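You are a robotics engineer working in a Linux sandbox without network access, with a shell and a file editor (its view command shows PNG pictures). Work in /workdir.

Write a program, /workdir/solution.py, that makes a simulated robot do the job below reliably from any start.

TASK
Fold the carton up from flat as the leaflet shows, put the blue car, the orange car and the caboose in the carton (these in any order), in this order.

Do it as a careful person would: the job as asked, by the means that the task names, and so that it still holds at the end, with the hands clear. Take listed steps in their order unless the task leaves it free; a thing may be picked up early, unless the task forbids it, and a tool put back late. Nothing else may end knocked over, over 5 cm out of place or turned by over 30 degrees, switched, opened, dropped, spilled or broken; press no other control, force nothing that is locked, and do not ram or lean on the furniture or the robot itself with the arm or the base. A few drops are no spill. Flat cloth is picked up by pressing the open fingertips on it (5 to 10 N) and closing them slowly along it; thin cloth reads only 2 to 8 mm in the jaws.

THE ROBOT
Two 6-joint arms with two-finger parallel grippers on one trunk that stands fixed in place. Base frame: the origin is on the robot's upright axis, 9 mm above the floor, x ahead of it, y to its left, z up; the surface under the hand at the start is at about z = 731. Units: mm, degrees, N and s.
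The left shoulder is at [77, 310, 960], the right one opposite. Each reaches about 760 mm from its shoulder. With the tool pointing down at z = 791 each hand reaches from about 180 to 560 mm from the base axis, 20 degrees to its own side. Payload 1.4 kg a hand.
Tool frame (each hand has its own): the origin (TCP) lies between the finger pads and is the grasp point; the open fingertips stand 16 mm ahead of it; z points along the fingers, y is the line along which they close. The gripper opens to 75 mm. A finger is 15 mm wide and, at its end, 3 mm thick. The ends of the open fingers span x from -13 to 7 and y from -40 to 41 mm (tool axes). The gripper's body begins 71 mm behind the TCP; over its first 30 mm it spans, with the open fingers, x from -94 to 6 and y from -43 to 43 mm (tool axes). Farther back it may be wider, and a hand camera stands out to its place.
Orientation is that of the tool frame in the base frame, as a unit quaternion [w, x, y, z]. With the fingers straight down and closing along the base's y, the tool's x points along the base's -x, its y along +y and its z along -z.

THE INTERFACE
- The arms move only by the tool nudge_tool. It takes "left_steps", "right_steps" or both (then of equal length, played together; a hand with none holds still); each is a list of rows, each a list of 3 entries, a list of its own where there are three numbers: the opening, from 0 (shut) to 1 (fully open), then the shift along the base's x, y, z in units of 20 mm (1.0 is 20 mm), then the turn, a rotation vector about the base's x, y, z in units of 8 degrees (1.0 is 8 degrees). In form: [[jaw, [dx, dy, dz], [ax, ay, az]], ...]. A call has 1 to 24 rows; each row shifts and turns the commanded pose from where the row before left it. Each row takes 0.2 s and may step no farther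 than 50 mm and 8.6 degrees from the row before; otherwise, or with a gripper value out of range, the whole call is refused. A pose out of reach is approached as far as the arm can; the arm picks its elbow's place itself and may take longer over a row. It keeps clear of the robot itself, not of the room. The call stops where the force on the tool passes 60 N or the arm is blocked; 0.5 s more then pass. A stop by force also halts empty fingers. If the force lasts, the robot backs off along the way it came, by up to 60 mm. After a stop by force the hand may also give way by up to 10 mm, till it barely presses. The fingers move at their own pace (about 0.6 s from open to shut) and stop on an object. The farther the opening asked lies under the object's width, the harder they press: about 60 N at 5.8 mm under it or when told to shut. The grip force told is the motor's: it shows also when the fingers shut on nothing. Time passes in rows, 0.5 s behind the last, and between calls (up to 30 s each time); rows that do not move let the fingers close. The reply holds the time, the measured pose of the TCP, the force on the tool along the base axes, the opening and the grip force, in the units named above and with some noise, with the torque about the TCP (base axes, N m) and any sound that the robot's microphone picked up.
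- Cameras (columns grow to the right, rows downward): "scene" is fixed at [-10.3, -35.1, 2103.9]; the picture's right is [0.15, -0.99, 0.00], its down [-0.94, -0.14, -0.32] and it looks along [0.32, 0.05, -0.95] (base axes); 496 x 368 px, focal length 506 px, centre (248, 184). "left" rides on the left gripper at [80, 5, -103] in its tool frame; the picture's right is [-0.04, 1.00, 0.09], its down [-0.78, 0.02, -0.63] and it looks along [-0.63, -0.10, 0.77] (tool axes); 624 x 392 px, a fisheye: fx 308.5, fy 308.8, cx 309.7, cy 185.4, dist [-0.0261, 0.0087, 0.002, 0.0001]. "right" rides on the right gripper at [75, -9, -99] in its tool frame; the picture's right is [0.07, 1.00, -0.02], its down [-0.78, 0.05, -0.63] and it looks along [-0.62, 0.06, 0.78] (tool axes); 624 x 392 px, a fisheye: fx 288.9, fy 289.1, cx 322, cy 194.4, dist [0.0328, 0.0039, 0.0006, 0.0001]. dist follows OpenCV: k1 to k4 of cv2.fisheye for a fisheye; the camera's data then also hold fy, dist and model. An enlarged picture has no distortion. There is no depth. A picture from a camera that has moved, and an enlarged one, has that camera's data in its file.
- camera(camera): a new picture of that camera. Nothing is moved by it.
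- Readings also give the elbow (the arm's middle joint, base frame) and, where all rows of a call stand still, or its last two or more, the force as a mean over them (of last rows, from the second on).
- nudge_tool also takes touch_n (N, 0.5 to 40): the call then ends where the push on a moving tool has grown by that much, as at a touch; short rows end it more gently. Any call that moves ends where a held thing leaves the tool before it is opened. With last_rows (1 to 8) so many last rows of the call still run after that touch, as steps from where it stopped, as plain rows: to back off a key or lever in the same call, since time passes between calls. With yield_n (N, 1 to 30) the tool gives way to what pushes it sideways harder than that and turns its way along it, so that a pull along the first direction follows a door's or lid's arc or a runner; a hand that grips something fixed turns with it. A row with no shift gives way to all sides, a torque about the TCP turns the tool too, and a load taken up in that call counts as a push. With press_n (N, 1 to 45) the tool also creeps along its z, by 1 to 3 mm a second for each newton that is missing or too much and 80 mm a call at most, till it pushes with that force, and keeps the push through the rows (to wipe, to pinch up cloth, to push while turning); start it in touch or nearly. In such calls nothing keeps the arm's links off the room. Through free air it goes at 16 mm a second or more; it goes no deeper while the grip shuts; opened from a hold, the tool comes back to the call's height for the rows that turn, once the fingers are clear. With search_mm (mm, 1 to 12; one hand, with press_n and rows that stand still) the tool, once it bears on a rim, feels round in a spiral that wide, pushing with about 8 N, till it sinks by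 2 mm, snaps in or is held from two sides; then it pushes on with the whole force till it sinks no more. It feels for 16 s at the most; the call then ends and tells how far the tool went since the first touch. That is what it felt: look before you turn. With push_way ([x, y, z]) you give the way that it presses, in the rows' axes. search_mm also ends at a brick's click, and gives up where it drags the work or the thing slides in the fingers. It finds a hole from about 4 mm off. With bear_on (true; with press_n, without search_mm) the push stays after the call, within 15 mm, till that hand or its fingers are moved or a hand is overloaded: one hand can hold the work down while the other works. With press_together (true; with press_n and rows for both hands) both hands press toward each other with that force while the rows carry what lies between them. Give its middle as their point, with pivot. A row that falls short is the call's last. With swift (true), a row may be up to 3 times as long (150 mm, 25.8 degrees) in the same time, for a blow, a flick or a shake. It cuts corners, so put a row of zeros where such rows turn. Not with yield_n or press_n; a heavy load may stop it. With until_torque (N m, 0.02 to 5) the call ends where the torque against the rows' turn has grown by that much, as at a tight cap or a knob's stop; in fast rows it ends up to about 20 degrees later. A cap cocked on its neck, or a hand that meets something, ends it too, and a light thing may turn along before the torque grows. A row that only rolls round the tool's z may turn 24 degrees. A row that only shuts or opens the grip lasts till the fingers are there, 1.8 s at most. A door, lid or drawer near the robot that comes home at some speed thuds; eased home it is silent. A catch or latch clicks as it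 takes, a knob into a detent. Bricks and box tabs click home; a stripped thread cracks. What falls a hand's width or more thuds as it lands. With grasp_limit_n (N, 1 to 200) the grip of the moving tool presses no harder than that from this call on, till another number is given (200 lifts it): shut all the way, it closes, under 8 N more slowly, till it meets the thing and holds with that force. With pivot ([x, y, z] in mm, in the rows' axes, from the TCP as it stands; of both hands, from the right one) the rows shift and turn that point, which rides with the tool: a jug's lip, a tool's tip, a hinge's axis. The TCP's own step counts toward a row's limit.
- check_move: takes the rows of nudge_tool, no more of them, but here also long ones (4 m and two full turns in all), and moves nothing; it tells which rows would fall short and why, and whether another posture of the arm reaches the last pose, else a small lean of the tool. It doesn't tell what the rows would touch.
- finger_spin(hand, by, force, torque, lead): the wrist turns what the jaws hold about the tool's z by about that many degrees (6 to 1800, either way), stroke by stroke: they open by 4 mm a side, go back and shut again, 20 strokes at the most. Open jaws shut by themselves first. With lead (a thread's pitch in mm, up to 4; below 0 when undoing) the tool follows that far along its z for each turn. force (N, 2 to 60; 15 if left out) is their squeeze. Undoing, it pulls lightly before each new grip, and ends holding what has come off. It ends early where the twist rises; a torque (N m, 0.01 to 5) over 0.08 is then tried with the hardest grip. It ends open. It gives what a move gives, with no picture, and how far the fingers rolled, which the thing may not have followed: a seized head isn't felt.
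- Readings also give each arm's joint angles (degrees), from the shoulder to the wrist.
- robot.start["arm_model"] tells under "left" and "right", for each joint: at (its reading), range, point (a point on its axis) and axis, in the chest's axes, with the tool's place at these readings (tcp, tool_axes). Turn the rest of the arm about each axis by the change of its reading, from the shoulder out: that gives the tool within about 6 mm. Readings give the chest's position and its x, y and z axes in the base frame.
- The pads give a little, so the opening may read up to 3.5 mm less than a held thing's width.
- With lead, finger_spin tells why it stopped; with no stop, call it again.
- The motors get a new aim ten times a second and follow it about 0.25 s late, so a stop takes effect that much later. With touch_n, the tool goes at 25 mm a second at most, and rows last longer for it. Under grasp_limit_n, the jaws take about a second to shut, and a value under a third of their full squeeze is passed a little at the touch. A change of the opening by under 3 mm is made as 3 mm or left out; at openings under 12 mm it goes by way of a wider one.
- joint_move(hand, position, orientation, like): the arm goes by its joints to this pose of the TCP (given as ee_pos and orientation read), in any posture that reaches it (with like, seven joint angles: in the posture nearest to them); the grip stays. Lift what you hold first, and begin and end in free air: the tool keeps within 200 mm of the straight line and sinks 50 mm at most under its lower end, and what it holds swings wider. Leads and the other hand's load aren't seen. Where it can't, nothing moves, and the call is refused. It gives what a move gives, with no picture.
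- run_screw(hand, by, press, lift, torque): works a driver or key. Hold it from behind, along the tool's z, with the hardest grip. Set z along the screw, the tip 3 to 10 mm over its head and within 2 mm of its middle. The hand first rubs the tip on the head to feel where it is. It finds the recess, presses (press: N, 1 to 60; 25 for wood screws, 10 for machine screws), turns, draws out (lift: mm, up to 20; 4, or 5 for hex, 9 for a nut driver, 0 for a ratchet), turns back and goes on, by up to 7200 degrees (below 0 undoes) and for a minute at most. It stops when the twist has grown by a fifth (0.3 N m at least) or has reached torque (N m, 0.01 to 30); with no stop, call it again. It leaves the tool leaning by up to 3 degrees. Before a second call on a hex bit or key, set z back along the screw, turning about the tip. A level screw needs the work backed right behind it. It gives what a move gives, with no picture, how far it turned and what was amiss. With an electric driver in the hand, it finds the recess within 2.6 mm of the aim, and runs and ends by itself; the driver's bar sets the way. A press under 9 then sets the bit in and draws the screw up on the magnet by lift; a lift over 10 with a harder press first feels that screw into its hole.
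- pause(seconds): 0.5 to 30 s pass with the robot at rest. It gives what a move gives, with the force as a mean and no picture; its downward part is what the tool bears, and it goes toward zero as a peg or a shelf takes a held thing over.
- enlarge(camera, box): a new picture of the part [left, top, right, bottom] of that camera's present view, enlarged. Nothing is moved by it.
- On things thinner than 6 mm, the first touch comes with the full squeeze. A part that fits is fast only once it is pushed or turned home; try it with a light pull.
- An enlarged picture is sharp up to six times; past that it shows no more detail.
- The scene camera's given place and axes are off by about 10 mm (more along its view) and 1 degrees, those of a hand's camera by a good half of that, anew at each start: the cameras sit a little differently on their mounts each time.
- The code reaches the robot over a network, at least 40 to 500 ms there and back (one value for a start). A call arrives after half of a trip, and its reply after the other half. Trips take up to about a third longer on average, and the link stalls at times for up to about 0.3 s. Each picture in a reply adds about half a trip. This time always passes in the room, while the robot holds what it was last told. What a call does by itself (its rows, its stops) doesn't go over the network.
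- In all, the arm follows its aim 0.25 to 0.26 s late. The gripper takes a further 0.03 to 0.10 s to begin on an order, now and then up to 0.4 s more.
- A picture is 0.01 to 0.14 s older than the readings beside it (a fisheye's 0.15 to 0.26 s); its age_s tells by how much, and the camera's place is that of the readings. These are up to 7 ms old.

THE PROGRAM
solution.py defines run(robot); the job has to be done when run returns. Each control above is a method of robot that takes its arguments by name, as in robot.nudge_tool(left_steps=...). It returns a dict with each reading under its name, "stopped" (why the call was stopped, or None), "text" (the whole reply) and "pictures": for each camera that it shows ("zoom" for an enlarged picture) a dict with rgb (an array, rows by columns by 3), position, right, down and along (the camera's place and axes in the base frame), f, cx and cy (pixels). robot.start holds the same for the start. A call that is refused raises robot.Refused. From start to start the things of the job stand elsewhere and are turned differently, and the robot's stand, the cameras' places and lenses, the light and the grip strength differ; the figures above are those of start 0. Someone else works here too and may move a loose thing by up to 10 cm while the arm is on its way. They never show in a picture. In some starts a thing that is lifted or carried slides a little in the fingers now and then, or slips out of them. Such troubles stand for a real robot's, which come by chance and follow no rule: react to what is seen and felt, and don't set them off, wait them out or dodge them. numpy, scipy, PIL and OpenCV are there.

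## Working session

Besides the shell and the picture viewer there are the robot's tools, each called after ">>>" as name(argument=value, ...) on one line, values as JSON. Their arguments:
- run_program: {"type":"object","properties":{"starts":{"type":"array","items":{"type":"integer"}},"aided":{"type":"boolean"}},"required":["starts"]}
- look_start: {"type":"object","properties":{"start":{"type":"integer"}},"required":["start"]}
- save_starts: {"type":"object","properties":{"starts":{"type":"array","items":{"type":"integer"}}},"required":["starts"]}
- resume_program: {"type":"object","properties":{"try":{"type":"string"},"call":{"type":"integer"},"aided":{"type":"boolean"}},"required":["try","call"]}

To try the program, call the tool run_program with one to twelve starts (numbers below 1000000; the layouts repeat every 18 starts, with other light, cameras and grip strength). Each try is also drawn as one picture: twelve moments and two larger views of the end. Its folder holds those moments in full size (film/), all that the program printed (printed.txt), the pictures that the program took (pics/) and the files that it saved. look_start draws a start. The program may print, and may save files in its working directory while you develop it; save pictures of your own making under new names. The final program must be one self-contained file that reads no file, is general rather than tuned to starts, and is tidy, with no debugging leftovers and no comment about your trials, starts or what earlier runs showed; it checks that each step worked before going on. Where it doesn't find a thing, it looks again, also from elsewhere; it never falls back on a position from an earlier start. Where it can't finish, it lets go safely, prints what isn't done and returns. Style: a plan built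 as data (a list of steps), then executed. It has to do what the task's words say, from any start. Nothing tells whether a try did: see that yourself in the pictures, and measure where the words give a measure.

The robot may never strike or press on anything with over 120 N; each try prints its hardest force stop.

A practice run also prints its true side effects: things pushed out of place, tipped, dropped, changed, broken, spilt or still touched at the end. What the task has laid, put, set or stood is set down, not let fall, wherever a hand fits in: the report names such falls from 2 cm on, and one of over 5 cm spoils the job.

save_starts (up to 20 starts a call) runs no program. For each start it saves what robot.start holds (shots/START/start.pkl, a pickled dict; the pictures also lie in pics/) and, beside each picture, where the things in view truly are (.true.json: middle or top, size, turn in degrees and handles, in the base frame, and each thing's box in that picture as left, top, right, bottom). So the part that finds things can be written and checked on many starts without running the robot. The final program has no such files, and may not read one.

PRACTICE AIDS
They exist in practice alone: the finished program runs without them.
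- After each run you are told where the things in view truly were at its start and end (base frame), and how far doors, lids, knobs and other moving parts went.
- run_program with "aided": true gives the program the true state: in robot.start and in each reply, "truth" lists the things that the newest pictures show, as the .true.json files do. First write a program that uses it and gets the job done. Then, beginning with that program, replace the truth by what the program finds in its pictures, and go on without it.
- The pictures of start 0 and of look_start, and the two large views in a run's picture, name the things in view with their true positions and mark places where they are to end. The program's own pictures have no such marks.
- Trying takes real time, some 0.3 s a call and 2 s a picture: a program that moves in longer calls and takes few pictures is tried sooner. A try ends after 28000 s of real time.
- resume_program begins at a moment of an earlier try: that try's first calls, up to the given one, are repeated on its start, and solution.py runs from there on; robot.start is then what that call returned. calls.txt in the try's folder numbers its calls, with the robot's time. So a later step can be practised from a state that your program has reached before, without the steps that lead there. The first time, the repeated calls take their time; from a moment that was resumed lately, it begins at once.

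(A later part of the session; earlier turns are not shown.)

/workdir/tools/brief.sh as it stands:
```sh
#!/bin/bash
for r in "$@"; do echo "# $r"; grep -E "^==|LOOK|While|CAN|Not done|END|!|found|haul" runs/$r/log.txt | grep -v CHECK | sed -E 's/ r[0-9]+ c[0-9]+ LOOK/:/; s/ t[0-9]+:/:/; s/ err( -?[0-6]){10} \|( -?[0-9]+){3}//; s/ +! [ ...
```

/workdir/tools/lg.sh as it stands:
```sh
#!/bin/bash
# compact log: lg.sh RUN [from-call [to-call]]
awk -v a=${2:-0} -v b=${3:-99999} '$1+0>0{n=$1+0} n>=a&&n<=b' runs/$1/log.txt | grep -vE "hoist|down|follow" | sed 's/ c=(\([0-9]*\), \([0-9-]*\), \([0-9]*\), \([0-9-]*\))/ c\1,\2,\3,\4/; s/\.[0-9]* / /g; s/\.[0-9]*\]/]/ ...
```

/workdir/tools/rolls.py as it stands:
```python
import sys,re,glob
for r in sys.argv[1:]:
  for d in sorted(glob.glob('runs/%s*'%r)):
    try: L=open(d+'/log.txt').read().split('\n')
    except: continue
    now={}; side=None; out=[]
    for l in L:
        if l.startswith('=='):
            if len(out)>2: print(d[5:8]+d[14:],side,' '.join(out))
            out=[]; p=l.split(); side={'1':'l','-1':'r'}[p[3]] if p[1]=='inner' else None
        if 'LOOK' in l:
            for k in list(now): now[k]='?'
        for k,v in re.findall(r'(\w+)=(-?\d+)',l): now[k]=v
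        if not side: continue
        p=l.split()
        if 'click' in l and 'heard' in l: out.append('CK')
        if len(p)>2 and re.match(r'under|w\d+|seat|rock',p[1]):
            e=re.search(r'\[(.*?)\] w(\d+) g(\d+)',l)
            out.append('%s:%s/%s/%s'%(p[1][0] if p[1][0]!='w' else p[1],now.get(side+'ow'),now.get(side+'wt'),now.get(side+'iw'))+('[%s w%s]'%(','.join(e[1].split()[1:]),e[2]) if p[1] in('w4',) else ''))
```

View /workdir/tmp/v.png

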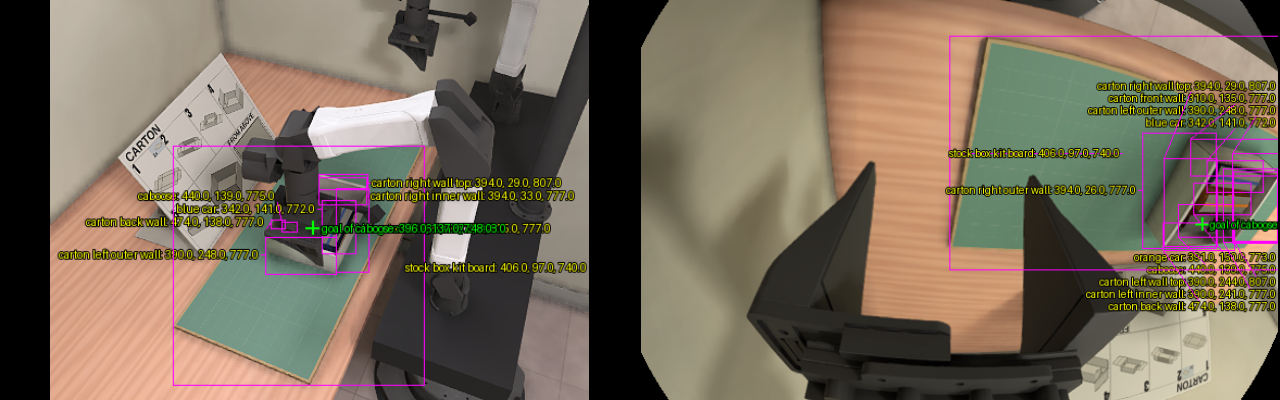

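>>> run_program(starts=[68,58,42,45,47,38], aided=true)

```text
start 68: the program ran to its end; ended at 1260 s after 673 calls; force stops 0; side effects: none; picture: runs/097_start68/film.png
truly, at the start (base frame, mm): carton middle [480.0, 43.0, 748.0], turned -100.0 degrees; blue car middle [553.0, -226.0, 771.0], turned 177.0 degrees; carton inside top [484.0, 42.0, 750.0], turned -100.0 degrees; orange car middle [507.0, -318.0, 772.0], turned 153.0 degrees; caboose middle [387.0, 307.0, 774.0], turned -97.0 degrees; carton front wall middle [370.0, 62.0, 748.0], turned to 0.0 degrees (shut 90.0, open 0.0); carton left front ear middle [396.0, 204.0, 748.0], turned to 0.0 degrees (shut 90.0, open 0.0); carton right front ear middle [346.0, -81.0, 748.0], turned to 0.0 degrees (shut 90.0, open 0.0); stock box kit board middle [481.0, 47.0, 742.0], turned -84.0 degrees; carton right inner wall middle [444.0, -163.0, 748.0], turned to 0.0 degrees (shut 90.0, open 0.0); carton right wall top middle [450.0, -130.0, 748.0], turned to 0.0 degrees (shut 90.0, open 0.0); carton right outer wall middle [456.0, -97.0, 748.0], turned to 0.0 degrees (shut 90.0, open 0.0); carton left outer wall middle [505.0, 182.0, 748.0], turned to 0.0 degrees (shut 90.0, open 0.0); carton left wall top middle [511.0, 215.0, 748.0], turned to 0.0 degrees (shut 90.0, open 0.0); carton left inner wall middle [516.0, 248.0, 748.0], turned to 0.0 degrees (shut 90.0, open 0.0); carton right back ear middle [564.0, -119.0, 748.0], turned to 0.0 degrees (shut 90.0, open 0.0)
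truly, at the end (base frame, mm): carton middle [416.0, 36.0, 748.0], turned -88.0 degrees; blue car middle [364.0, 30.0, 774.0], turned -87.0 degrees; carton inside top [420.0, 36.0, 750.0], turned -88.0 degrees; orange car middle [415.0, 41.0, 775.0], turned -88.0 degrees; caboose middle [464.0, 41.0, 777.0], turned 92.0 degrees; carton left wall top middle [412.0, 144.0, 809.0], turned to 91.9 degrees (shut 90.0, open 0.0); carton left outer wall middle [412.0, 147.0, 779.0], turned to 89.6 degrees (shut 90.0, open 0.0); carton left inner wall middle [412.0, 140.0, 779.0], turned to 87.5 degrees (shut 90.0, open 0.0); carton right wall top middle [420.0, -71.0, 809.0], turned to 92.3 degrees (shut 90.0, open 0.0); carton right outer wall middle [420.0, -75.0, 779.0], turned to 89.6 degrees (shut 90.0, open 0.0); carton right inner wall middle [420.0, -68.0, 779.0], turned to 87.0 degrees (shut 90.0, open 0.0); carton front wall middle [334.0, 33.0, 779.0], turned to 89.3 degrees (shut 90.0, open 0.0); carton back wall middle [498.0, 39.0, 779.0], turned to 89.1 degrees (shut 90.0, open 0.0); stock box kit board middle [482.0, 46.0, 742.0], turned -84.0 degrees
truly, parts that move: carton front wall turns from 90 (shut) to 0 (open) degrees: 0 at the start, 0 to 98.1 on the way, 89.3 at the end; carton left front ear turns from 90 (shut) to 0 (open) degrees: 0 at the start, -1.8 to 96.3 on the way, 89.7 at the end; carton right front ear turns from 90 (shut) to 0 (open) degrees: 0 at the start, -1.8 to 90 on the way, 89.7 at the end; carton right inner wall turns from 90 (shut) to 0 (open) degrees: 0 at the start, -1.7 to 114.7 on the way, 87 at the end; carton right wall top turns from 90 (shut) to 0 (open) degrees: 0 at the start, 0 to 99.9 on the way, 92.3 at the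 end; carton right outer wall turns from 90 (shut) to 0 (open) degrees: 0 at the start, 0 to 90.4 on the way, 89.6 at the end; carton left outer wall turns from 90 (shut) to 0 (open) degrees: 0 at the start, 0 to 90.7 on the way, 89.6 at the end; carton left wall top turns from 90 (shut) to 0 (open) degrees: 0 at the start, -0.1 to 99.5 on the way, 91.9 at the end

start 58: the program ran to its end; ended at 1617 s after 722 calls; force stops 1, the hardest at 60 N; side effects: none; picture: runs/097_start58/film.png
truly, at the start (base frame, mm): carton middle [268.0, 178.0, 746.0], turned -59.0 degrees; blue car middle [423.0, -67.0, 769.0], turned -108.0 degrees; carton inside top [272.0, 180.0, 747.0], turned -59.0 degrees; orange car middle [394.0, -191.0, 770.0], turned -169.0 degrees; caboose middle [209.0, 483.0, 770.0], turned -151.0 degrees; carton right front ear middle [247.0, -3.0, 746.0], turned to 0.0 degrees (shut 90.0, open 0.0); carton left back ear middle [289.0, 359.0, 746.0], turned to 0.0 degrees (shut 90.0, open 0.0); carton right outer wall middle [341.0, 56.0, 746.0], turned to 0.0 degrees (shut 90.0, open 0.0); carton right wall top middle [358.0, 27.0, 746.0], turned to 0.0 degrees (shut 90.0, open 0.0); carton back wall middle [364.0, 235.0, 746.0], turned to 0.0 degrees (shut 90.0, open 0.0); carton right inner wall middle [375.0, -1.0, 746.0], turned to 0.0 degrees (shut 90.0, open 0.0); carton left outer wall middle [195.0, 299.0, 746.0], turned to 0.0 degrees (shut 90.0, open 0.0); carton left wall top middle [178.0, 328.0, 746.0], turned to -0.0 degrees (shut 90.0, open 0.0); stock box kit board middle [266.0, 177.0, 740.0], turned -59.0 degrees; carton left inner wall middle [161.0, 357.0, 746.0], turned to -0.0 degrees (shut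 90.0, open 0.0); carton front wall middle [172.0, 120.0, 746.0], turned to 0.0 degrees (shut 90.0, open 0.0)
truly, at the end (base frame, mm): carton middle [340.0, 68.0, 746.0], turned -88.0 degrees; blue car middle [591.0, -137.0, 760.0], turned -148.0 degrees; carton inside top [344.0, 68.0, 747.0], turned -88.0 degrees; orange car middle [394.0, -191.0, 770.0], turned -169.0 degrees; caboose middle [210.0, 483.0, 770.0], turned -151.0 degrees; carton left wall top middle [337.0, 176.0, 808.0], turned to 69.4 degrees (shut 90.0, open 0.0); carton right inner wall middle [345.0, -103.0, 817.0], turned to 0.1 degrees (shut 90.0, open 0.0); carton left front ear middle [289.0, 174.0, 778.0], turned to 89.7 degrees (shut 90.0, open 0.0); carton left outer wall middle [337.0, 179.0, 776.0], turned to 89.9 degrees (shut 90.0, open 0.0); caboose second wheelset middle [236.0, 498.0, 750.0], turned to 6.2 degrees (shut 0.0, open 360.0); carton left inner wall middle [337.0, 172.0, 779.0], turned to 109.2 degrees (shut 90.0, open 0.0); carton left back ear middle [382.0, 177.0, 776.0], turned to 89.7 degrees (shut 90.0, open 0.0); carton right wall top middle [345.0, -93.0, 785.0], turned to 35.2 degrees (shut 90.0, open 0.0); stock box kit board middle [267.0, 177.0, 740.0], turned -59.0 degrees; carton right outer wall middle [344.0, -67.0, 764.0], turned to 36.5 degrees (shut 90.0, open 0.0); carton right front ear middle [296.0, -47.0, 778.0], turned to 80.9 degrees (shut 90.0, open 0.0)
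truly, parts that move: carton right front ear turns from 90 (shut) to 0 (open) degrees: 0 at the start, -1.1 to 96.8 on the way, 80.9 at the end; carton left back ear turns from 90 (shut) to 0 (open) degrees: 0 at the start, -0.9 to 118.8 on the way, 89.7 at the end; carton right outer wall turns from 90 (shut) to 0 (open) degrees: 0 at the start, -1.2 to 84.1 on the way, 36.5 at the end; carton right wall top turns from 90 (shut) to 0 (open) degrees: 0 at the start, -0.1 to 38.4 on the way, 35.2 at the end; carton back wall turns from 90 (shut) to 0 (open) degrees: 0 at the start, 0 to 102.4 on the way, 88.3 at the end; carton right inner wall turns from 90 (shut) to 0 (open) degrees: 0 at the start, -1.4 to 8.6 on the way, 0.1 at the end; carton left outer wall turns from 90 (shut) to 0 (open) degrees: 0 at the start, 0 to 90.5 on the way, 89.9 at the end; carton left wall top turns from 90 (shut) to 0 (open) degrees: -0 at the start, -0 to 97.9 on the way, 69.4 at the end

start 42: the program ran to its end; ended at 1467 s after 762 calls; force stops 1, the hardest at 69 N; side effects: none; picture: runs/097_start42/film.png
truly, at the start (base frame, mm): carton middle [317.0, 74.0, 758.0], turned -93.0 degrees; blue car middle [414.0, -189.0, 781.0], turned -164.0 degrees; carton inside top [321.0, 74.0, 759.0], turned -93.0 degrees; orange car middle [340.0, -328.0, 778.0], turned 137.0 degrees; caboose middle [287.0, 415.0, 781.0], turned -91.0 degrees; stock box kit board middle [317.0, 74.0, 752.0], turned -93.0 degrees; carton left outer wall middle [323.0, 215.0, 758.0], turned to 0.0 degrees (shut 90.0, open 0.0); carton front wall middle [205.0, 79.0, 758.0], turned to 0.0 degrees (shut 90.0, open 0.0); carton right outer wall middle [310.0, -67.0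, 758.0], turned to 0.0 degrees (shut 90.0, open 0.0); carton back wall middle [429.0, 69.0, 758.0], turned to 0.0 degrees (shut 90.0, open 0.0); carton right wall top middle [309.0, -101.0, 758.0], turned to 0.0 degrees (shut 90.0, open 0.0); carton left wall top middle [325.0, 249.0, 758.0], turned to 0.0 degrees (shut 90.0, open 0.0); carton right front ear middle [199.0, -65.0, 758.0], turned to 0.0 degrees (shut 90.0, open 0.0); carton right inner wall middle [307.0, -135.0, 758.0], turned to 0.0 degrees (shut 90.0, open 0.0); carton left front ear middle [213.0, 223.0, 758.0], turned to 0.0 degrees (shut 90.0, open 0.0); carton left back ear middle [434.0, 213.0, 758.0], turned to 0.0 degrees (shut 90.0, open 0.0)
truly, at the end (base frame, mm): carton middle [365.0, 19.0, 758.0], turned -90.0 degrees; blue car middle [404.0, 16.0, 776.0], turned -89.0 degrees; carton inside top [369.0, 19.0, 759.0], turned -90.0 degrees; orange car middle [361.0, 18.0, 785.0], turned -89.0 degrees; caboose middle [316.0, 24.0, 784.0], turned -90.0 degrees; carton left wall top middle [364.0, 127.0, 819.0], turned to 90.7 degrees (shut 90.0, open 0.0); carton left outer wall middle [364.0, 130.0, 788.0], turned to 89.5 degrees (shut 90.0, open 0.0); carton left inner wall middle [364.0, 123.0, 789.0], turned to 88.7 degrees (shut 90.0, open 0.0); carton right wall top middle [366.0, -89.0, 819.0], turned to 90.7 degrees (shut 90.0, open 0.0); carton right front ear middle [321.0, -89.0, 788.0], turned to 89.7 degrees (shut 90.0, open 0.0); carton right outer wall middle [366.0, -92.0, 788.0], turned to 89.5 degrees (shut 90.0, open 0.0); carton right inner wall middle [366.0, -85.0, 789.0], turned to 88.6 degrees (shut 90.0, open 0.0); stock box kit board middle [317.0, 74.0, 752.0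], turned -93.0 degrees; carton front wall middle [283.0, 19.0, 788.0], turned to 88.9 degrees (shut 90.0, open 0.0); carton back wall middle [447.0, 20.0, 788.0], turned to 89.3 degrees (shut 90.0, open 0.0)
truly, parts that move: carton left outer wall turns from 90 (shut) to 0 (open) degrees: 0 at the start, 0 to 90.4 on the way, 89.5 at the end; carton front wall turns from 90 (shut) to 0 (open) degrees: 0 at the start, 0 to 100.7 on the way, 88.9 at the end; carton right outer wall turns from 90 (shut) to 0 (open) degrees: 0 at the start, -0.1 to 90.4 on the way, 89.5 at the end; carton back wall turns from 90 (shut) to 0 (open) degrees: 0 at the start, 0 to 104.8 on the way, 89.3 at the end; carton right wall top turns from 90 (shut) to 0 (open) degrees: 0 at the start, 0 to 94.9 on the way, 90.7 at the end; carton left wall top turns from 90 (shut) to 0 (open) degrees: 0 at the start, 0 to 99.8 on the way, 90.7 at the end; carton right front ear turns from 90 (shut) to 0 (open) degrees: 0 at the start, -5.6 to 90 on the way, 89.7 at the end; carton right inner wall turns from 90 (shut) to 0 (open) degrees: 0 at the start, -0.9 to 110.9 on the way, 88.6 at the end

start 45: the program ran to its end; ended at 1921 s after 836 calls; force stops 1, the hardest at 60 N; side effects: none; picture: runs/097_start45/film.png
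truly, at the start (base frame, mm): carton middle [319.0, 146.0, 752.0], turned -91.0 degrees; blue car middle [378.0, -144.0, 775.0], turned 6.0 degrees; carton inside top [323.0, 146.0, 753.0], turned -91.0 degrees; orange car middle [302.0, -242.0, 776.0], turned 10.0 degrees; caboose middle [399.0, 519.0, 774.0], turned 168.0 degrees; carton left outer wall middle [321.0, 288.0, 752.0], turned to 0.0 degrees (shut 90.0, open 0.0); carton right wall top middle [317.0, -29.0, 752.0], turned to 0.0 degrees (shut 90.0, open 0.0); carton right inner wall middle [317.0, -62.0, 752.0], turned to 0.0 degrees (shut 90.0, open 0.0); carton right outer wall middle [317.0, 5.0, 752.0], turned to 0.0 degrees (shut 90.0, open 0.0); carton left wall top middle [322.0, 322.0, 752.0], turned to 0.0 degrees (shut 90.0, open 0.0); carton right front ear middle [207.0, 3.0, 752.0], turned to 0.0 degrees (shut 90.0, open 0.0); carton left front ear middle [210.0, 292.0, 752.0], turned to 0.0 degrees (shut 90.0, open 0.0); carton left inner wall middle [322.0, 355.0, 752.0], turned to 0.0 degrees (shut 90.0, open 0.0); stock box kit board middle [319.0, 142.0, 746.0], turned -89.0 degrees; carton left back ear middle [432.0, 290.0, 752.0], turned to 0.0 degrees (shut 90.0, open 0.0); carton front wall middle [207.0, 148.0, 752.0], turned to 0.0 degrees (shut 90.0, open 0.0)
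truly, at the end (base frame, mm): carton middle [372.0, 161.0, 752.0], turned -92.0 degrees; blue car middle [420.0, 154.0, 778.0], turned 88.0 degrees; carton inside top [376.0, 161.0, 753.0], turned -92.0 degrees; orange car middle [302.0, -242.0, 776.0], turned 10.0 degrees; caboose middle [324.0, 159.0, 777.0], turned 88.0 degrees; carton left wall top middle [377.0, 268.0, 813.0], turned to 90.0 degrees (shut 90.0, open 0.0); carton left outer wall middle [377.0, 272.0, 782.0], turned to 89.6 degrees (shut 90.0, open 0.0); carton left inner wall middle [376.0, 264.0, 783.0], turned to 89.3 degrees (shut 90.0, open 0.0); orange car second wheelset middle [264.0, -249.0, 756.0], turned to -1.2 degrees (shut 0.0, open 360.0); orange car first wheelset middle [245.0, -252.0, 756.0], turned to -2.7 degrees (shut 0.0, open 360.0); carton front wall middle [291.0, 164.0, 782.0], turned to 90.5 degrees (shut 90.0, open 0.0); stock box kit board middle [319.0, 143.0, 746.0], turned -89.0 degrees; carton back wall middle [454.0, 158.0, 782.0], turned to 89.4 degrees (shut 90.0, open 0.0); carton right wall top middle [368.0, 53.0, 813.0], turned to 89.0 degrees (shut 90.0, open 0.0); carton right inner wall middle [369.0, 57.0, 783.0], turned to 90.3 degrees (shut 90.0, open 0.0); carton right outer wall middle [368.0, 50.0, 782.0], turned to 89.5 degrees (shut 90.0, open 0.0)
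truly, parts that move: carton left outer wall turns from 90 (shut) to 0 (open) degrees: 0 at the start, 0 to 91.3 on the way, 89.6 at the end; carton right wall top turns from 90 (shut) to 0 (open) degrees: 0 at the start, 0 to 90.1 on the way, 89 at the end; carton right inner wall turns from 90 (shut) to 0 (open) degrees: 0 at the start, -0.6 to 119.8 on the way, 90.3 at the end; carton right outer wall turns from 90 (shut) to 0 (open) degrees: 0 at the start, 0 to 90.4 on the way, 89.5 at the end; carton left wall top turns from 90 (shut) to 0 (open) degrees: 0 at the start, 0 to 91.1 on the way, 90 at the end; carton right front ear turns from 90 (shut) to 0 (open) degrees: 0 at the start, -4.2 to 90 on the way, 89.7 at the end; carton left front ear turns from 90 (shut) to 0 (open) degrees: 0 at the start, -4.2 to 111 on the way, 89.7 at the end; carton left inner wall turns from 90 (shut) to 0 (open) degrees: 0 at the start, -0.9 to 113.8 on the way, 89.3 at the end

start 47: the program ran to its end; ended at 1453 s after 649 calls; force stops 0; side effects: none; picture: runs/097_start47/film.png
truly, at the start (base frame, mm): carton middle [429.0, -65.0, 742.0], turned -114.0 degrees; blue car middle [286.0, -329.0, 765.0], turned 141.0 degrees; carton inside top [433.0, -66.0, 744.0], turned -114.0 degrees; orange car middle [293.0, -425.0, 766.0], turned -13.0 degrees; caboose middle [520.0, 222.0, 768.0], turned -26.0 degrees; carton front wall middle [327.0, -18.0, 742.0], turned to 0.0 degrees (shut 90.0, open 0.0); carton left front ear middle [388.0, 113.0, 742.0], turned to 0.0 degrees (shut 90.0, open 0.0); carton right inner wall middle [343.0, -254.0, 742.0], turned to 0.0 degrees (shut 90.0, open 0.0); carton right wall top middle [357.0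, -224.0, 742.0], turned to 0.0 degrees (shut 90.0, open 0.0); carton right outer wall middle [371.0, -193.0, 742.0], turned to 0.0 degrees (shut 90.0, open 0.0); carton right front ear middle [269.0, -150.0, 742.0], turned to 0.0 degrees (shut 90.0, open 0.0); orange car first wheelset middle [237.0, -412.0, 746.0], turned to 0.0 degrees (shut 0.0, open 360.0); stock box kit board middle [433.0, -65.0, 736.0], turned -122.0 degrees; carton left outer wall middle [488.0, 64.0, 742.0], turned to 0.0 degrees (shut 90.0, open 0.0); carton right back ear middle [470.0, -242.0, 742.0], turned to 0.0 degrees (shut 90.0, open 0.0); carton left wall top middle [502.0, 95.0, 742.0], turned to 0.0 degrees (shut 90.0, open 0.0)
truly, at the end (base frame, mm): carton middle [417.0, -91.0, 742.0], turned -83.0 degrees; blue car middle [467.0, -87.0, 768.0], turned -83.0 degrees; carton inside top [421.0, -90.0, 744.0], turned -83.0 degrees; orange car middle [365.0, -101.0, 769.0], turned 99.0 degrees; caboose middle [415.0, -102.0, 771.0], turned -83.0 degrees; carton right wall top middle [429.0, -198.0, 803.0], turned to 91.3 degrees (shut 90.0, open 0.0); carton right outer wall middle [430.0, -201.0, 773.0], turned to 89.5 degrees (shut 90.0, open 0.0); carton right inner wall middle [429.0, -194.0, 773.0], turned to 88.0 degrees (shut 90.0, open 0.0); carton front wall middle [335.0, -101.0, 773.0], turned to 89.3 degrees (shut 90.0, open 0.0); carton back wall middle [498.0, -81.0, 773.0], turned to 89.4 degrees (shut 90.0, open 0.0); stock box kit board middle [432.0, -65.0, 736.0], turned -122.0 degrees; carton left wall top middle [404.0, 16.0, 803.0], turned to 90.1 degrees (shut 90.0, open 0.0); carton left outer wall middle [403.0, 19.0, 773.0], turned to 89.5 degrees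 (shut 90.0, open 0.0); carton left inner wall middle [404.0, 12.0, 773.0], turned to 89.3 degrees (shut 90.0, open 0.0)
truly, parts that move: carton front wall turns from 90 (shut) to 0 (open) degrees: 0 at the start, 0 to 102.1 on the way, 89.3 at the end; carton left front ear turns from 90 (shut) to 0 (open) degrees: 0 at the start, -6 to 104.7 on the way, 89.7 at the end; carton right inner wall turns from 90 (shut) to 0 (open) degrees: 0 at the start, 0 to 110.8 on the way, 88 at the end; carton right wall top turns from 90 (shut) to 0 (open) degrees: 0 at the start, 0 to 99.8 on the way, 91.3 at the end; carton right outer wall turns from 90 (shut) to 0 (open) degrees: 0 at the start, 0 to 90.4 on the way, 89.5 at the end; carton right front ear turns from 90 (shut) to 0 (open) degrees: 0 at the start, -6 to 90 on the way, 89.7 at the end; orange car first wheelset turns from 0 (shut) to 360 (open) degrees: 0 at the start, 0 to 16.1 on the way, 16.1 at the end; carton left outer wall turns from 90 (shut) to 0 (open) degrees: 0 at the start, 0 to 90.4 on the way, 89.5 at the end

start 38: the program ran to its end; ended at 1559 s after 788 calls; force stops 0; side effects: none; picture: runs/097_start38/film.png
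truly, at the start (base frame, mm): carton middle [350.0, 186.0, 746.0], turned -71.0 degrees; blue car middle [420.0, -76.0, 769.0], turned -148.0 degrees; carton inside top [353.0, 188.0, 748.0], turned -71.0 degrees; orange car middle [550.0, -147.0, 770.0], turned -179.0 degrees; caboose middle [273.0, 508.0, 772.0], turned 123.0 degrees; carton right front ear middle [291.0, 14.0, 746.0], turned to 0.0 degrees (shut 90.0, open 0.0); carton right wall top middle [406.0, 20.0, 746.0], turned to 0.0 degrees (shut 90.0, open 0.0); carton right inner wall middle [417.0, -11.0, 746.0], turned to 0.0 degrees (shut 90.0, open 0.0); carton right outer wall middle [395.0, 52.0, 746.0], turned to 0.0 degrees (shut 90.0, open 0.0); carton front wall middle [243.0, 150.0, 746.0], turned to 0.0 degrees (shut 90.0, open 0.0); carton left outer wall middle [304.0, 321.0, 746.0], turned to 0.0 degrees (shut 90.0, open 0.0); carton left wall top middle [293.0, 353.0, 746.0], turned to 0.0 degrees (shut 90.0, open 0.0); carton left inner wall middle [283.0, 384.0, 746.0], turned to 0.0 degrees (shut 90.0, open 0.0); carton left front ear middle [198.0, 288.0, 746.0], turned to 0.0 degrees (shut 90.0, open 0.0); carton left back ear middle [408.0, 359.0, 746.0], turned to 0.0 degrees (shut 90.0, open 0.0); stock box kit board middle [347.0, 184.0, 740.0], turned -75.0 degrees
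truly, at the end (base frame, mm): carton middle [427.0, 58.0, 746.0], turned -91.0 degrees; blue car middle [374.0, 60.0, 772.0], turned -91.0 degrees; carton inside top [431.0, 58.0, 748.0], turned -91.0 degrees; orange car middle [424.0, 60.0, 773.0], turned -91.0 degrees; caboose middle [475.0, 61.0, 775.0], turned 90.0 degrees; carton left wall top middle [428.0, 166.0, 807.0], turned to 91.8 degrees (shut 90.0, open 0.0); stock box kit board middle [346.0, 184.0, 740.0], turned -75.0 degrees; carton left outer wall middle [428.0, 169.0, 777.0], turned to 89.5 degrees (shut 90.0, open 0.0); carton left inner wall middle [428.0, 162.0, 777.0], turned to 87.5 degrees (shut 90.0, open 0.0); carton right wall top middle [425.0, -49.0, 807.0], turned to 91.2 degrees (shut 90.0, open 0.0); carton right front ear middle [380.0, -49.0, 776.0], turned to 89.7 degrees (shut 90.0, open 0.0); carton right outer wall middle [425.0, -53.0, 777.0], turned to 89.5 degrees (shut 90.0, open 0.0); carton right inner wall middle [425.0, -46.0, 777.0], turned to 88.1 degrees (shut 90.0, open 0.0); carton front wall middle [345.0, 60.0, 777.0], turned to 89.3 degrees (shut 90.0, open 0.0); stock box leaflet middle [632.0, 258.0, 869.0], turned -80.0 degrees; carton back wall middle [509.0, 57.0, 777.0], turned to 89.1 degrees (shut 90.0, open 0.0)
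truly, parts that move: carton right front ear turns from 90 (shut) to 0 (open) degrees: 0 at the start, -6.6 to 90 on the way, 89.7 at the end; carton right wall top turns from 90 (shut) to 0 (open) degrees: 0 at the start, 0 to 99.6 on the way, 91.2 at the end; carton right inner wall turns from 90 (shut) to 0 (open) degrees: 0 at the start, -0.8 to 114.1 on the way, 88.1 at the end; carton right outer wall turns from 90 (shut) to 0 (open) degrees: 0 at the start, 0 to 90.4 on the way, 89.5 at the end; carton front wall turns from 90 (shut) to 0 (open) degrees: 0 at the start, 0 to 107.3 on the way, 89.3 at the end; carton left outer wall turns from 90 (shut) to 0 (open) degrees: 0 at the start, 0 to 90.4 on the way, 89.5 at the end; carton left wall top turns from 90 (shut) to 0 (open) degrees: 0 at the start, 0 to 99.6 on the way, 91.8 at the end; carton left inner wall turns from 90 (shut) to 0 (open) degrees: 0 at the start, -1.2 to 111.6 on the way, 87.5 at the end
```

```bash
cd /workdir && sed -i 's/grep -v CHECK/grep -v -E "CHECK|held thing left"/' tools/brief.sh; W=200 tools/brief.sh $(cd runs; ls -d 097*)
```

```text
# 097_start38
92 found bl or ca
== blue car 123:
w9 w6 w12 == wall -1 0 66 haul l(406, 151, 751, -83) 207: 0 73 0 -7 0 -7
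227: 1 73 0 -7 0 -7
== wall -1 0 7 sb1 246: 15 73 0 -7 0 -7
== wall -1 0 7 sb1 266: 23 72 0 -7 0 -7
== wall -1 0 6 sb1 290: 72 72 -7 -7 -7 -7
e14 e15 e21 == ear 1 1 inf haul r(352, 55, 747, -90) 389: 73 59 83 -4 79 77
414: 73 58 83 77 79 77
== outer 442: 72 74 84 77 79 77 0 41 33
== outer 0 -1 19 469: 73 71 84 77 80 78 38 40 33 41
== inner 0 1 15   ! 501 left hand out of reach: row 5 (row 5: the arm would meet the robot's body; short by 7.0 mm and 2.0 degrees)
TROUBLE a pose was out of reach   ! 504 left hand out of reach: row 1 (row 1: the arm would meet the robot's body; short by 6.0 mm and 1.0 degrees)
  ! 506 left hand out of reach: row 1 (row 1: the arm would meet the robot's body; short by 10.0 mm and 0.0 degrees)
514: 76 77 84 82 79 77 35 50 107 40 err 0 1 1 0 0 0 -2 7 -16 -2 |
== inner 0 -1 inf 544: 75 77 84 82 79 77 35 50 107 40 err 0 2 4 2 0 0 -2 2 -12 7 |
haul r(430, 57, 748, -90) 565: 75 76 84 81 80 77 34 50 107 40 err -1 0 1 -1 0 0 1 0 -7 0 |
CK 610: 87 90 85 87 90 90 90 48 106 179 err 0 2 -1 -10 0 0 0 -1 1 0 |
== inner 627: 87 90 85 87 90 90 90 48 106 179
== inner 0 1 0 sb1 CK 660: box
== inner 0 1 0 sb1 676: box
== blue car 6 713: box bl(-51 0 27 t0)
== caboose 747: box bl(-53 1 27 t0) ca(48 4 30 t0)
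== orange car 6 784: box bl(-53 1 27 t0) ca(48 4 30 t0) or(-3 2 28 t0)
END 788 1559.0
# 097_start42
96 found bl or ca
== wall 1 0 49 113:
== wall -1 0 inf   ! 135 stopped in row 3 (right hand): the force on the tool passed its limit at 69 N (the readings are from after the stop)
TROUBLE stopped in row 3 (right hand): the force on the tool passed its limit at 69 N (the readings are from after the stop) 145: 0 0 0 0 0 0 0 0 0 0 err 21 -1 -5 1 4 0 -1 0 1 1 |
! off bl(41 1 6 y12 r0 L+0)
== wall 1 0 38 sb1 172: 0 15 0 0 0 0 0 0 0 0 err 35 0 -7 1 -6 1 0 0 1 0 |
== wall 1 0 18 sb1 190: 0 24
== wall 1 0 16 sb1 216: 0 70
== wall -1 0 inf haul l(370, 36, 762, -92) 231: 0 71
250: 16 70
w21 == wall -1 0 15 sb1 294: 73 70 -6 -1 -6
e14 e15 == ear 1 1 inf haul l(379, 33, 758, -91) 366: 74 70 80 -1 80
392: 74 60 80 84 80
== ear 1 -1 inf haul r(364, 20, 760, -105) 413: 74 60 80 83 80
438: 74 56 80 83 80 81
== outer 465: 74 56 80 84 80 80 1 38 36
== outer 0 -1 27 haul r(366, 22, 761, -93) 484: 74 56 78 83 80 80 0 27 36
512: 74 56 78 83 80 81 41 25 36 38
== inner 0 1 inf haul l(364, 19, 759, -90) 528: 74 56 78 83 80 81 30 25 36 38
TROUBLE the hands have no room for it 535: 74 56 78 83 80 81 30 25 36 38
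! off bl(13 6 1 y0 r90 L+0)
== inner 0 -1 10 CK 577: 87 90 79 85 90 90 90 24 36 179
! off bl(13 6 1 y0 r90 L+0)
== inner 593: 87 90 79 85 90 90 90 24 36 179
! off bl(13 6 1 y0 r90 L+0)
== inner 0 1 0 sb1 CK 628: box
== inner 0 1 0 sb1 645: box
== blue car 13 686: box bl(40 -3 20 t89)
== caboose 722: box bl(39 -3 20 t89) ca(-49 5 28 t0)
== orange car 758: box bl(39 -3 20 t89) ca(-49 5 28 t0) or(-4 -1 29 t0)
END 762 1467.3
# 097_start45
84 found bl or ca
w35 w19 w10 == wall -1 0 inf haul l(377, 173, 755, -90) 164: 0 72
183: 15 72
== wall -1 0 17   ! 193 stopped in row 8 (left hand): the force on the tool passed its limit at 60 N (the readings are from after the stop)
TROUBLE stopped in row 8 (left hand): the force on the tool passed its limit at 60 N (the readings are from after the stop) 203: 24 71
w16 e11 e17 == ear 1 1 inf haul l(366, 155, 752, -86) 302: 72 71 83 -1 78
327: 72 57 83 79 78
== ear 1 -1 inf haul l(363, 156, 752, -96) 344: 72 57 83 78 78
369: 72 58 83 78 78 84
== outer 400: 72 58 84 79 78 84 0 40 37
== outer 0 -1 47 haul l(348, 174, 752, -92) 417: 72 58 84 78 78 83 0 38 37
444: 72 58 84 78 79 84 42 37 37 35
== inner 498: 74 76 84 82 79 84 37 51 106 35
== inner 0 -1 inf haul l(348, 158, 754, -92) 515: 73 75 84 80 79 84 37 50 106 35
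563: 76 74 83 80 82 84 52 49 105 106 err -2 1 2 1 12 0 2 1 -1 -2 |
== inner 0 -1 0 sb1 601: 77 75 84 80 81 82 52 48 105 105 err -1 0 -2 -1 9 0 2 0 -7 -3 |
== inner 0 1 5 sb1 CK 633: 86 87 90 90 85 85 50 90 179 105
== inner 0 1 0 sb1 651: 87 87 90 90 85 85 50 90 179 105
== inner 0 -1 0 sb2 CK 684: box
== inner 0 -1 0 sb2 702: box
== blue car 22 737: box bl(47 -5 28 t0)
== caboose 771: box bl(48 -5 28 t0) ca(-48 -3 27 t0)
== orange car 23 TROUBLE no free way for the left hand 794: box bl(48 -5 28 t0) ca(-48 -3 27 t0)
== orange car 47 sb1 haul l(372, 161, 753, -92) 809: box bl(48 -5 28 t0) ca(-48 -4 27 t0)
TROUBLE no free way for the left hand 832: box bl(48 -5 28 t0) ca(-48 -4 27 t0)
== orange car inf sb2 CAN'T dev stop
Not done: put the cars in the carton (1 of 3 left)
END 836 1920.6
# 097_start47
65 found ca bl or
w6 w6 w0 == wall 1 0 16 149: 72 16 -6 0 -6 0 0 0 0 0 err 0 -1 0 0 11 1 0 0 1 1 | -3
w14 w14 e13 e15 e18 == ear 1 1 26 haul l(421, -65, 743, -92) 298: 74 58 82 -4 79 81
324: 73 56 82 82 79 81
== outer 0 -1 10 352: 74 56 82 82 80 81 29 0 0 46
== outer 0 1 38 haul r(420, -89, 744, -84) 369: 74 57 82 82 80 81 28 0 0 46
399: 74 57 82 82 80 81 27 40 41 46
== inner 0 1 15 CK 452: 87 90 90 90 80 86 27 90 179 46
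== inner 475: 87 90 90 90 80 86 27 90 179 46
== inner 0 -1 15 CK 516: box
== inner 532: box
== blue car 6 567: box bl(50 -2 27 t0)
== orange car 611: box bl(50 -2 27 t0) or(-53 -2 28 t0)
== caboose 6 645: box bl(50 -2 27 t0) or(-53 -4 28 t0) ca(-3 -11 30 t0)
END 649 1453.3
# 097_start58
85 found bl or ca
== blue car 113:
== wall 1 0 59   ! 125 stopped in row 8 (left hand): the force on the tool passed its limit at 60 N (the readings are from after the stop)
TROUBLE stopped in row 8 (left hand): the force on the tool passed its limit at 60 N (the readings are from after the stop) 135: 0 8
w48 w37 w28 w26 == wall 1 0 61 243: 31 20 0 0 0 0 0 0 0 0 err 0 0 86 1 1 0 0 1 0 1 |
== wall 1 0 8 273: 31 72 0 -1 0 -1 0 0 0 0 err 1 0 20 0 0 0 0 1 -1 1 |
== wall -1 0 31 sb1 haul l(320, 186, 747, -65) 288: 31 72
312: 71 72 -3
e13 e17 == ear -1 1 inf 394: 56 55 -1 -1 81 77
TROUBLE the hands have no room for it 401: 56 55 -1 -1 81 77
== ear 1 1 inf haul l(301, 168, 751, -72) 418: 56 72 -1 -1 81 77 0 1 0 0 err 0 0 25 1 0 0 -1 1 0 3 |
443: 56 59 -1 82 81 77 0 1 0 0 err 0 0 25 0 0 0 0 1 0 1 |
== ear -1 1 inf sb1 474: 56 59 -1 82 81 77 0 1 0 0 err 0 0 23 0 0 0 0 0 1 0 |
haul l(360, 72, 747, -79) 491: 55 72 -1 81 81 77
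518: 63 72 4 81 73 77
== ear -1 1 47 sb2 haul l(387, 84, 746, -68) 537: 71 72 4 81 73 77
562: 58 72 78 81 73 77
== outer 592: 71 70 78 82 73 76 0 38 38
! off ca(-6 -13 -6 y-4 r0 L-2)
== outer 0 -1 44 haul r(324, 145, 747, -82)   ! 603 stopped in row 3 (right hand): the arm was blocked (arm near the robot's body)
TROUBLE stopped in row 3 (right hand): the arm was blocked (arm near the robot's body) 613: 71 70 78 81 73 76 0 28 38
== outer 0 -1 0 sb1 642: 68 72 78 82 82 77 41 28 38 38
== inner 0 1 52 haul l(346, 67, 749, -92) 667: 68 72 78 81 81 77 34 29 38 37
  ! 696 left hand out of reach: row 7 (row 7: the arm would meet the robot's body; short by 4.0 mm and 1.0 degrees)
TROUBLE a pose was out of reach   ! 699 left hand out of reach: row 1 (row 1: the arm would meet the robot's body; short by 4.0 mm and 1.0 degrees)
718: 84 88 90 90 81 84 36 90 179 35 err 1 1 -104 -13 0 0 2 0 -113 -2 |
== inner 0 -1 inf CAN'T dev stop
Not done: roll the side walls over till their tabs click (2 of 2 left)
Not done: put the cars in the carton (3 of 3 left)
END 722 1616.4
# 097_start68
74 found bl or ca
== blue car 104:
== caboose 133:
w17 w21 w5 == wall 1 0 34 haul l(435, 36, 748, -90) 214: 71
233: 71 16
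w20 w13 e13 e16 e17 e17 == outer 414: 72 56 83 74 83 79 0 28 46
== outer 0 -1 14 441: 72 58 83 74 84 79 36 21 45 43
== inner 0 1 5 486: 85 90 90 90 83 87 31 90 179 43
== inner CK 503: 88 86 90 90 83 79 31 90 179 43
== inner CK 544: box
== inner 560: box
== blue car 4 597: box bl(-52 -4 27 t0)
== caboose 4 630: box bl(-52 -4 27 t0) ca(48 3 30 t0)
== orange car 4 669: box bl(-52 -4 27 t0) ca(48 3 30 t0) or(-1 5 28 t0)
END 673 1260.1
```

```bash
cd /workdir && python3 tools/rolls.py 097 | sed -E 's/ w2:[^ ]*//; s/:90\//:/g' | cut -c1-220; tools/lg.sh 097_start45 474 490 | cut -c1-110; tools/lg.sh 097_start38 496 502 | cut -c1-110
```

```text
09738 l u:42/39/0 w12:86/67/6 w3:100/33 w24:69/111 w12:73/107
09738 r u:38/49/2 w12:68/6 w3:100/33 w24:67/113 w12:66/114 w15:74/106 CK s:80/100 r:80/100
09738 l u:52/54/64 w10:54/63 w3:86/67/75 w24:68/112 CK s:81/99 r:82/99
09742 r u:33/56/3 w12:66/6 w3:95/38 w24:69/108 w12:69/111 w15:69/111 CK s:81/99 r:83/98
09742 l u:28/60/3 w12:86/70/5 w3:100/28 w24:70/110 CK s:81/100 r:82/99
09745 l u:38/48/1 w12:66/4 w3:89/75/64 w24:66/114 s:68/112 r:70/110 w15:67/113 s:68/112 r:69/111
09745 r u:42/42/3 w12:58/6 w3:69/64 w24:63/117 s:68/112 r:69/111 w15:60/120 s:60/119 r:64/116 w15:60/119 s:60/119 r:62/117
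09745 r u:55/37/67 w10:30/58 w3:88/47/94 w24:60/119 s:74/106 r:71/109 w15:61/119 s:63/117 r:69/111 w15:63/117 s:63/117 r:67/113
09745 l u:53/42/61 w10:91/33/54 w3:88/55/86 w24:68/112 w12:69/111 CK s:80/100 r:81/100
09745 r u:53/41/71 w10:41/71 w3:86/54/87 w24:62/118 CK s:80/100 r:79/101
09747 l u:41/?/0 w12:65/5 w3:100/30 w24:68/112 w12:67/113 w15:73/107 CK s:81/99 r:81/99
09747 r u:33/53/6 w12:87/70/10 w3:100/33 w24:69/111 CK s:81/99 r:81/99
09758 l u:31/60/4 w12:64/6 w3:98/33 w24:69/111
09768 l u:31/53/5 w12:91/65/7 w3:100/37 w24:67/113 w12:78/102 w15:76/104 w12:73/107 w18:72/108 s:73/108 r:78/102
09768 r u:33/49/1 w12:77/75/5 w3:100/20 w24:67/113 w12:68/112 w15:65/115 w12:66/114 w18:66/114 CK s:81/99 r:87/93
474 w24 l [-2 -6 -2] w9 g16 F [ 8 -6 -10] H22 lfe=90 liw=114 low=90 lwt=66 c346,170,752,-94
475 seat l [ -5 103 11] w9 g16 F [ 2 -2 32] H22 liw=112 lwt=68
476 rock l [ -2 103 10] w9 g17 F [ 1 -3 24] H22 liw=110 lwt=70
478 w15 l [-1 -5 -2] w9 g36 F [ 5 -8 -5] H22 liw=113 lwt=67
479 seat l [ -4 103 11] w9 g35 F [ 1 -2 30] H22 liw=112 lwt=68
480 rock l [ -3 103 11] w9 g36 F [ 4 -4 29] H22 liw=111 lwt=69
482 off l [ 1 109 92] w22 g0 F [ 1 -1 -5] H22 lbe=89 lfe=84 liw=63 low=51 lwt=44 rfe=79 c346,171,752,-94
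490 match 2 sh0.88
499 w24 l [ 3 -7 -0] w9 g28 F [ 6 -9 -3] H24 bw=88 fw=84 lfe=90 liw=111 lwt=69 rbe=84 c345,54,747,-89
500 w12 l [ 2 -7 0] w9 g13 F [ 6 -8 -3] H23 liw=107 lwt=73 rbe=83 c344,54,748,-88
 ! 501 left hand out of reach, approached as far as the arm can: row 5 (row 5: the arm would meet the robot's 
While trying to roll the side walls over till their tabs click: a pose was out of reach
 ! 504 left hand out of reach, approached as far as the arm can: row 1 (row 1: the arm would meet the robot's 
 ! 506 left hand out of reach, approached as far as the arm can: row 1 (row 1: the arm would meet the robot's 
```

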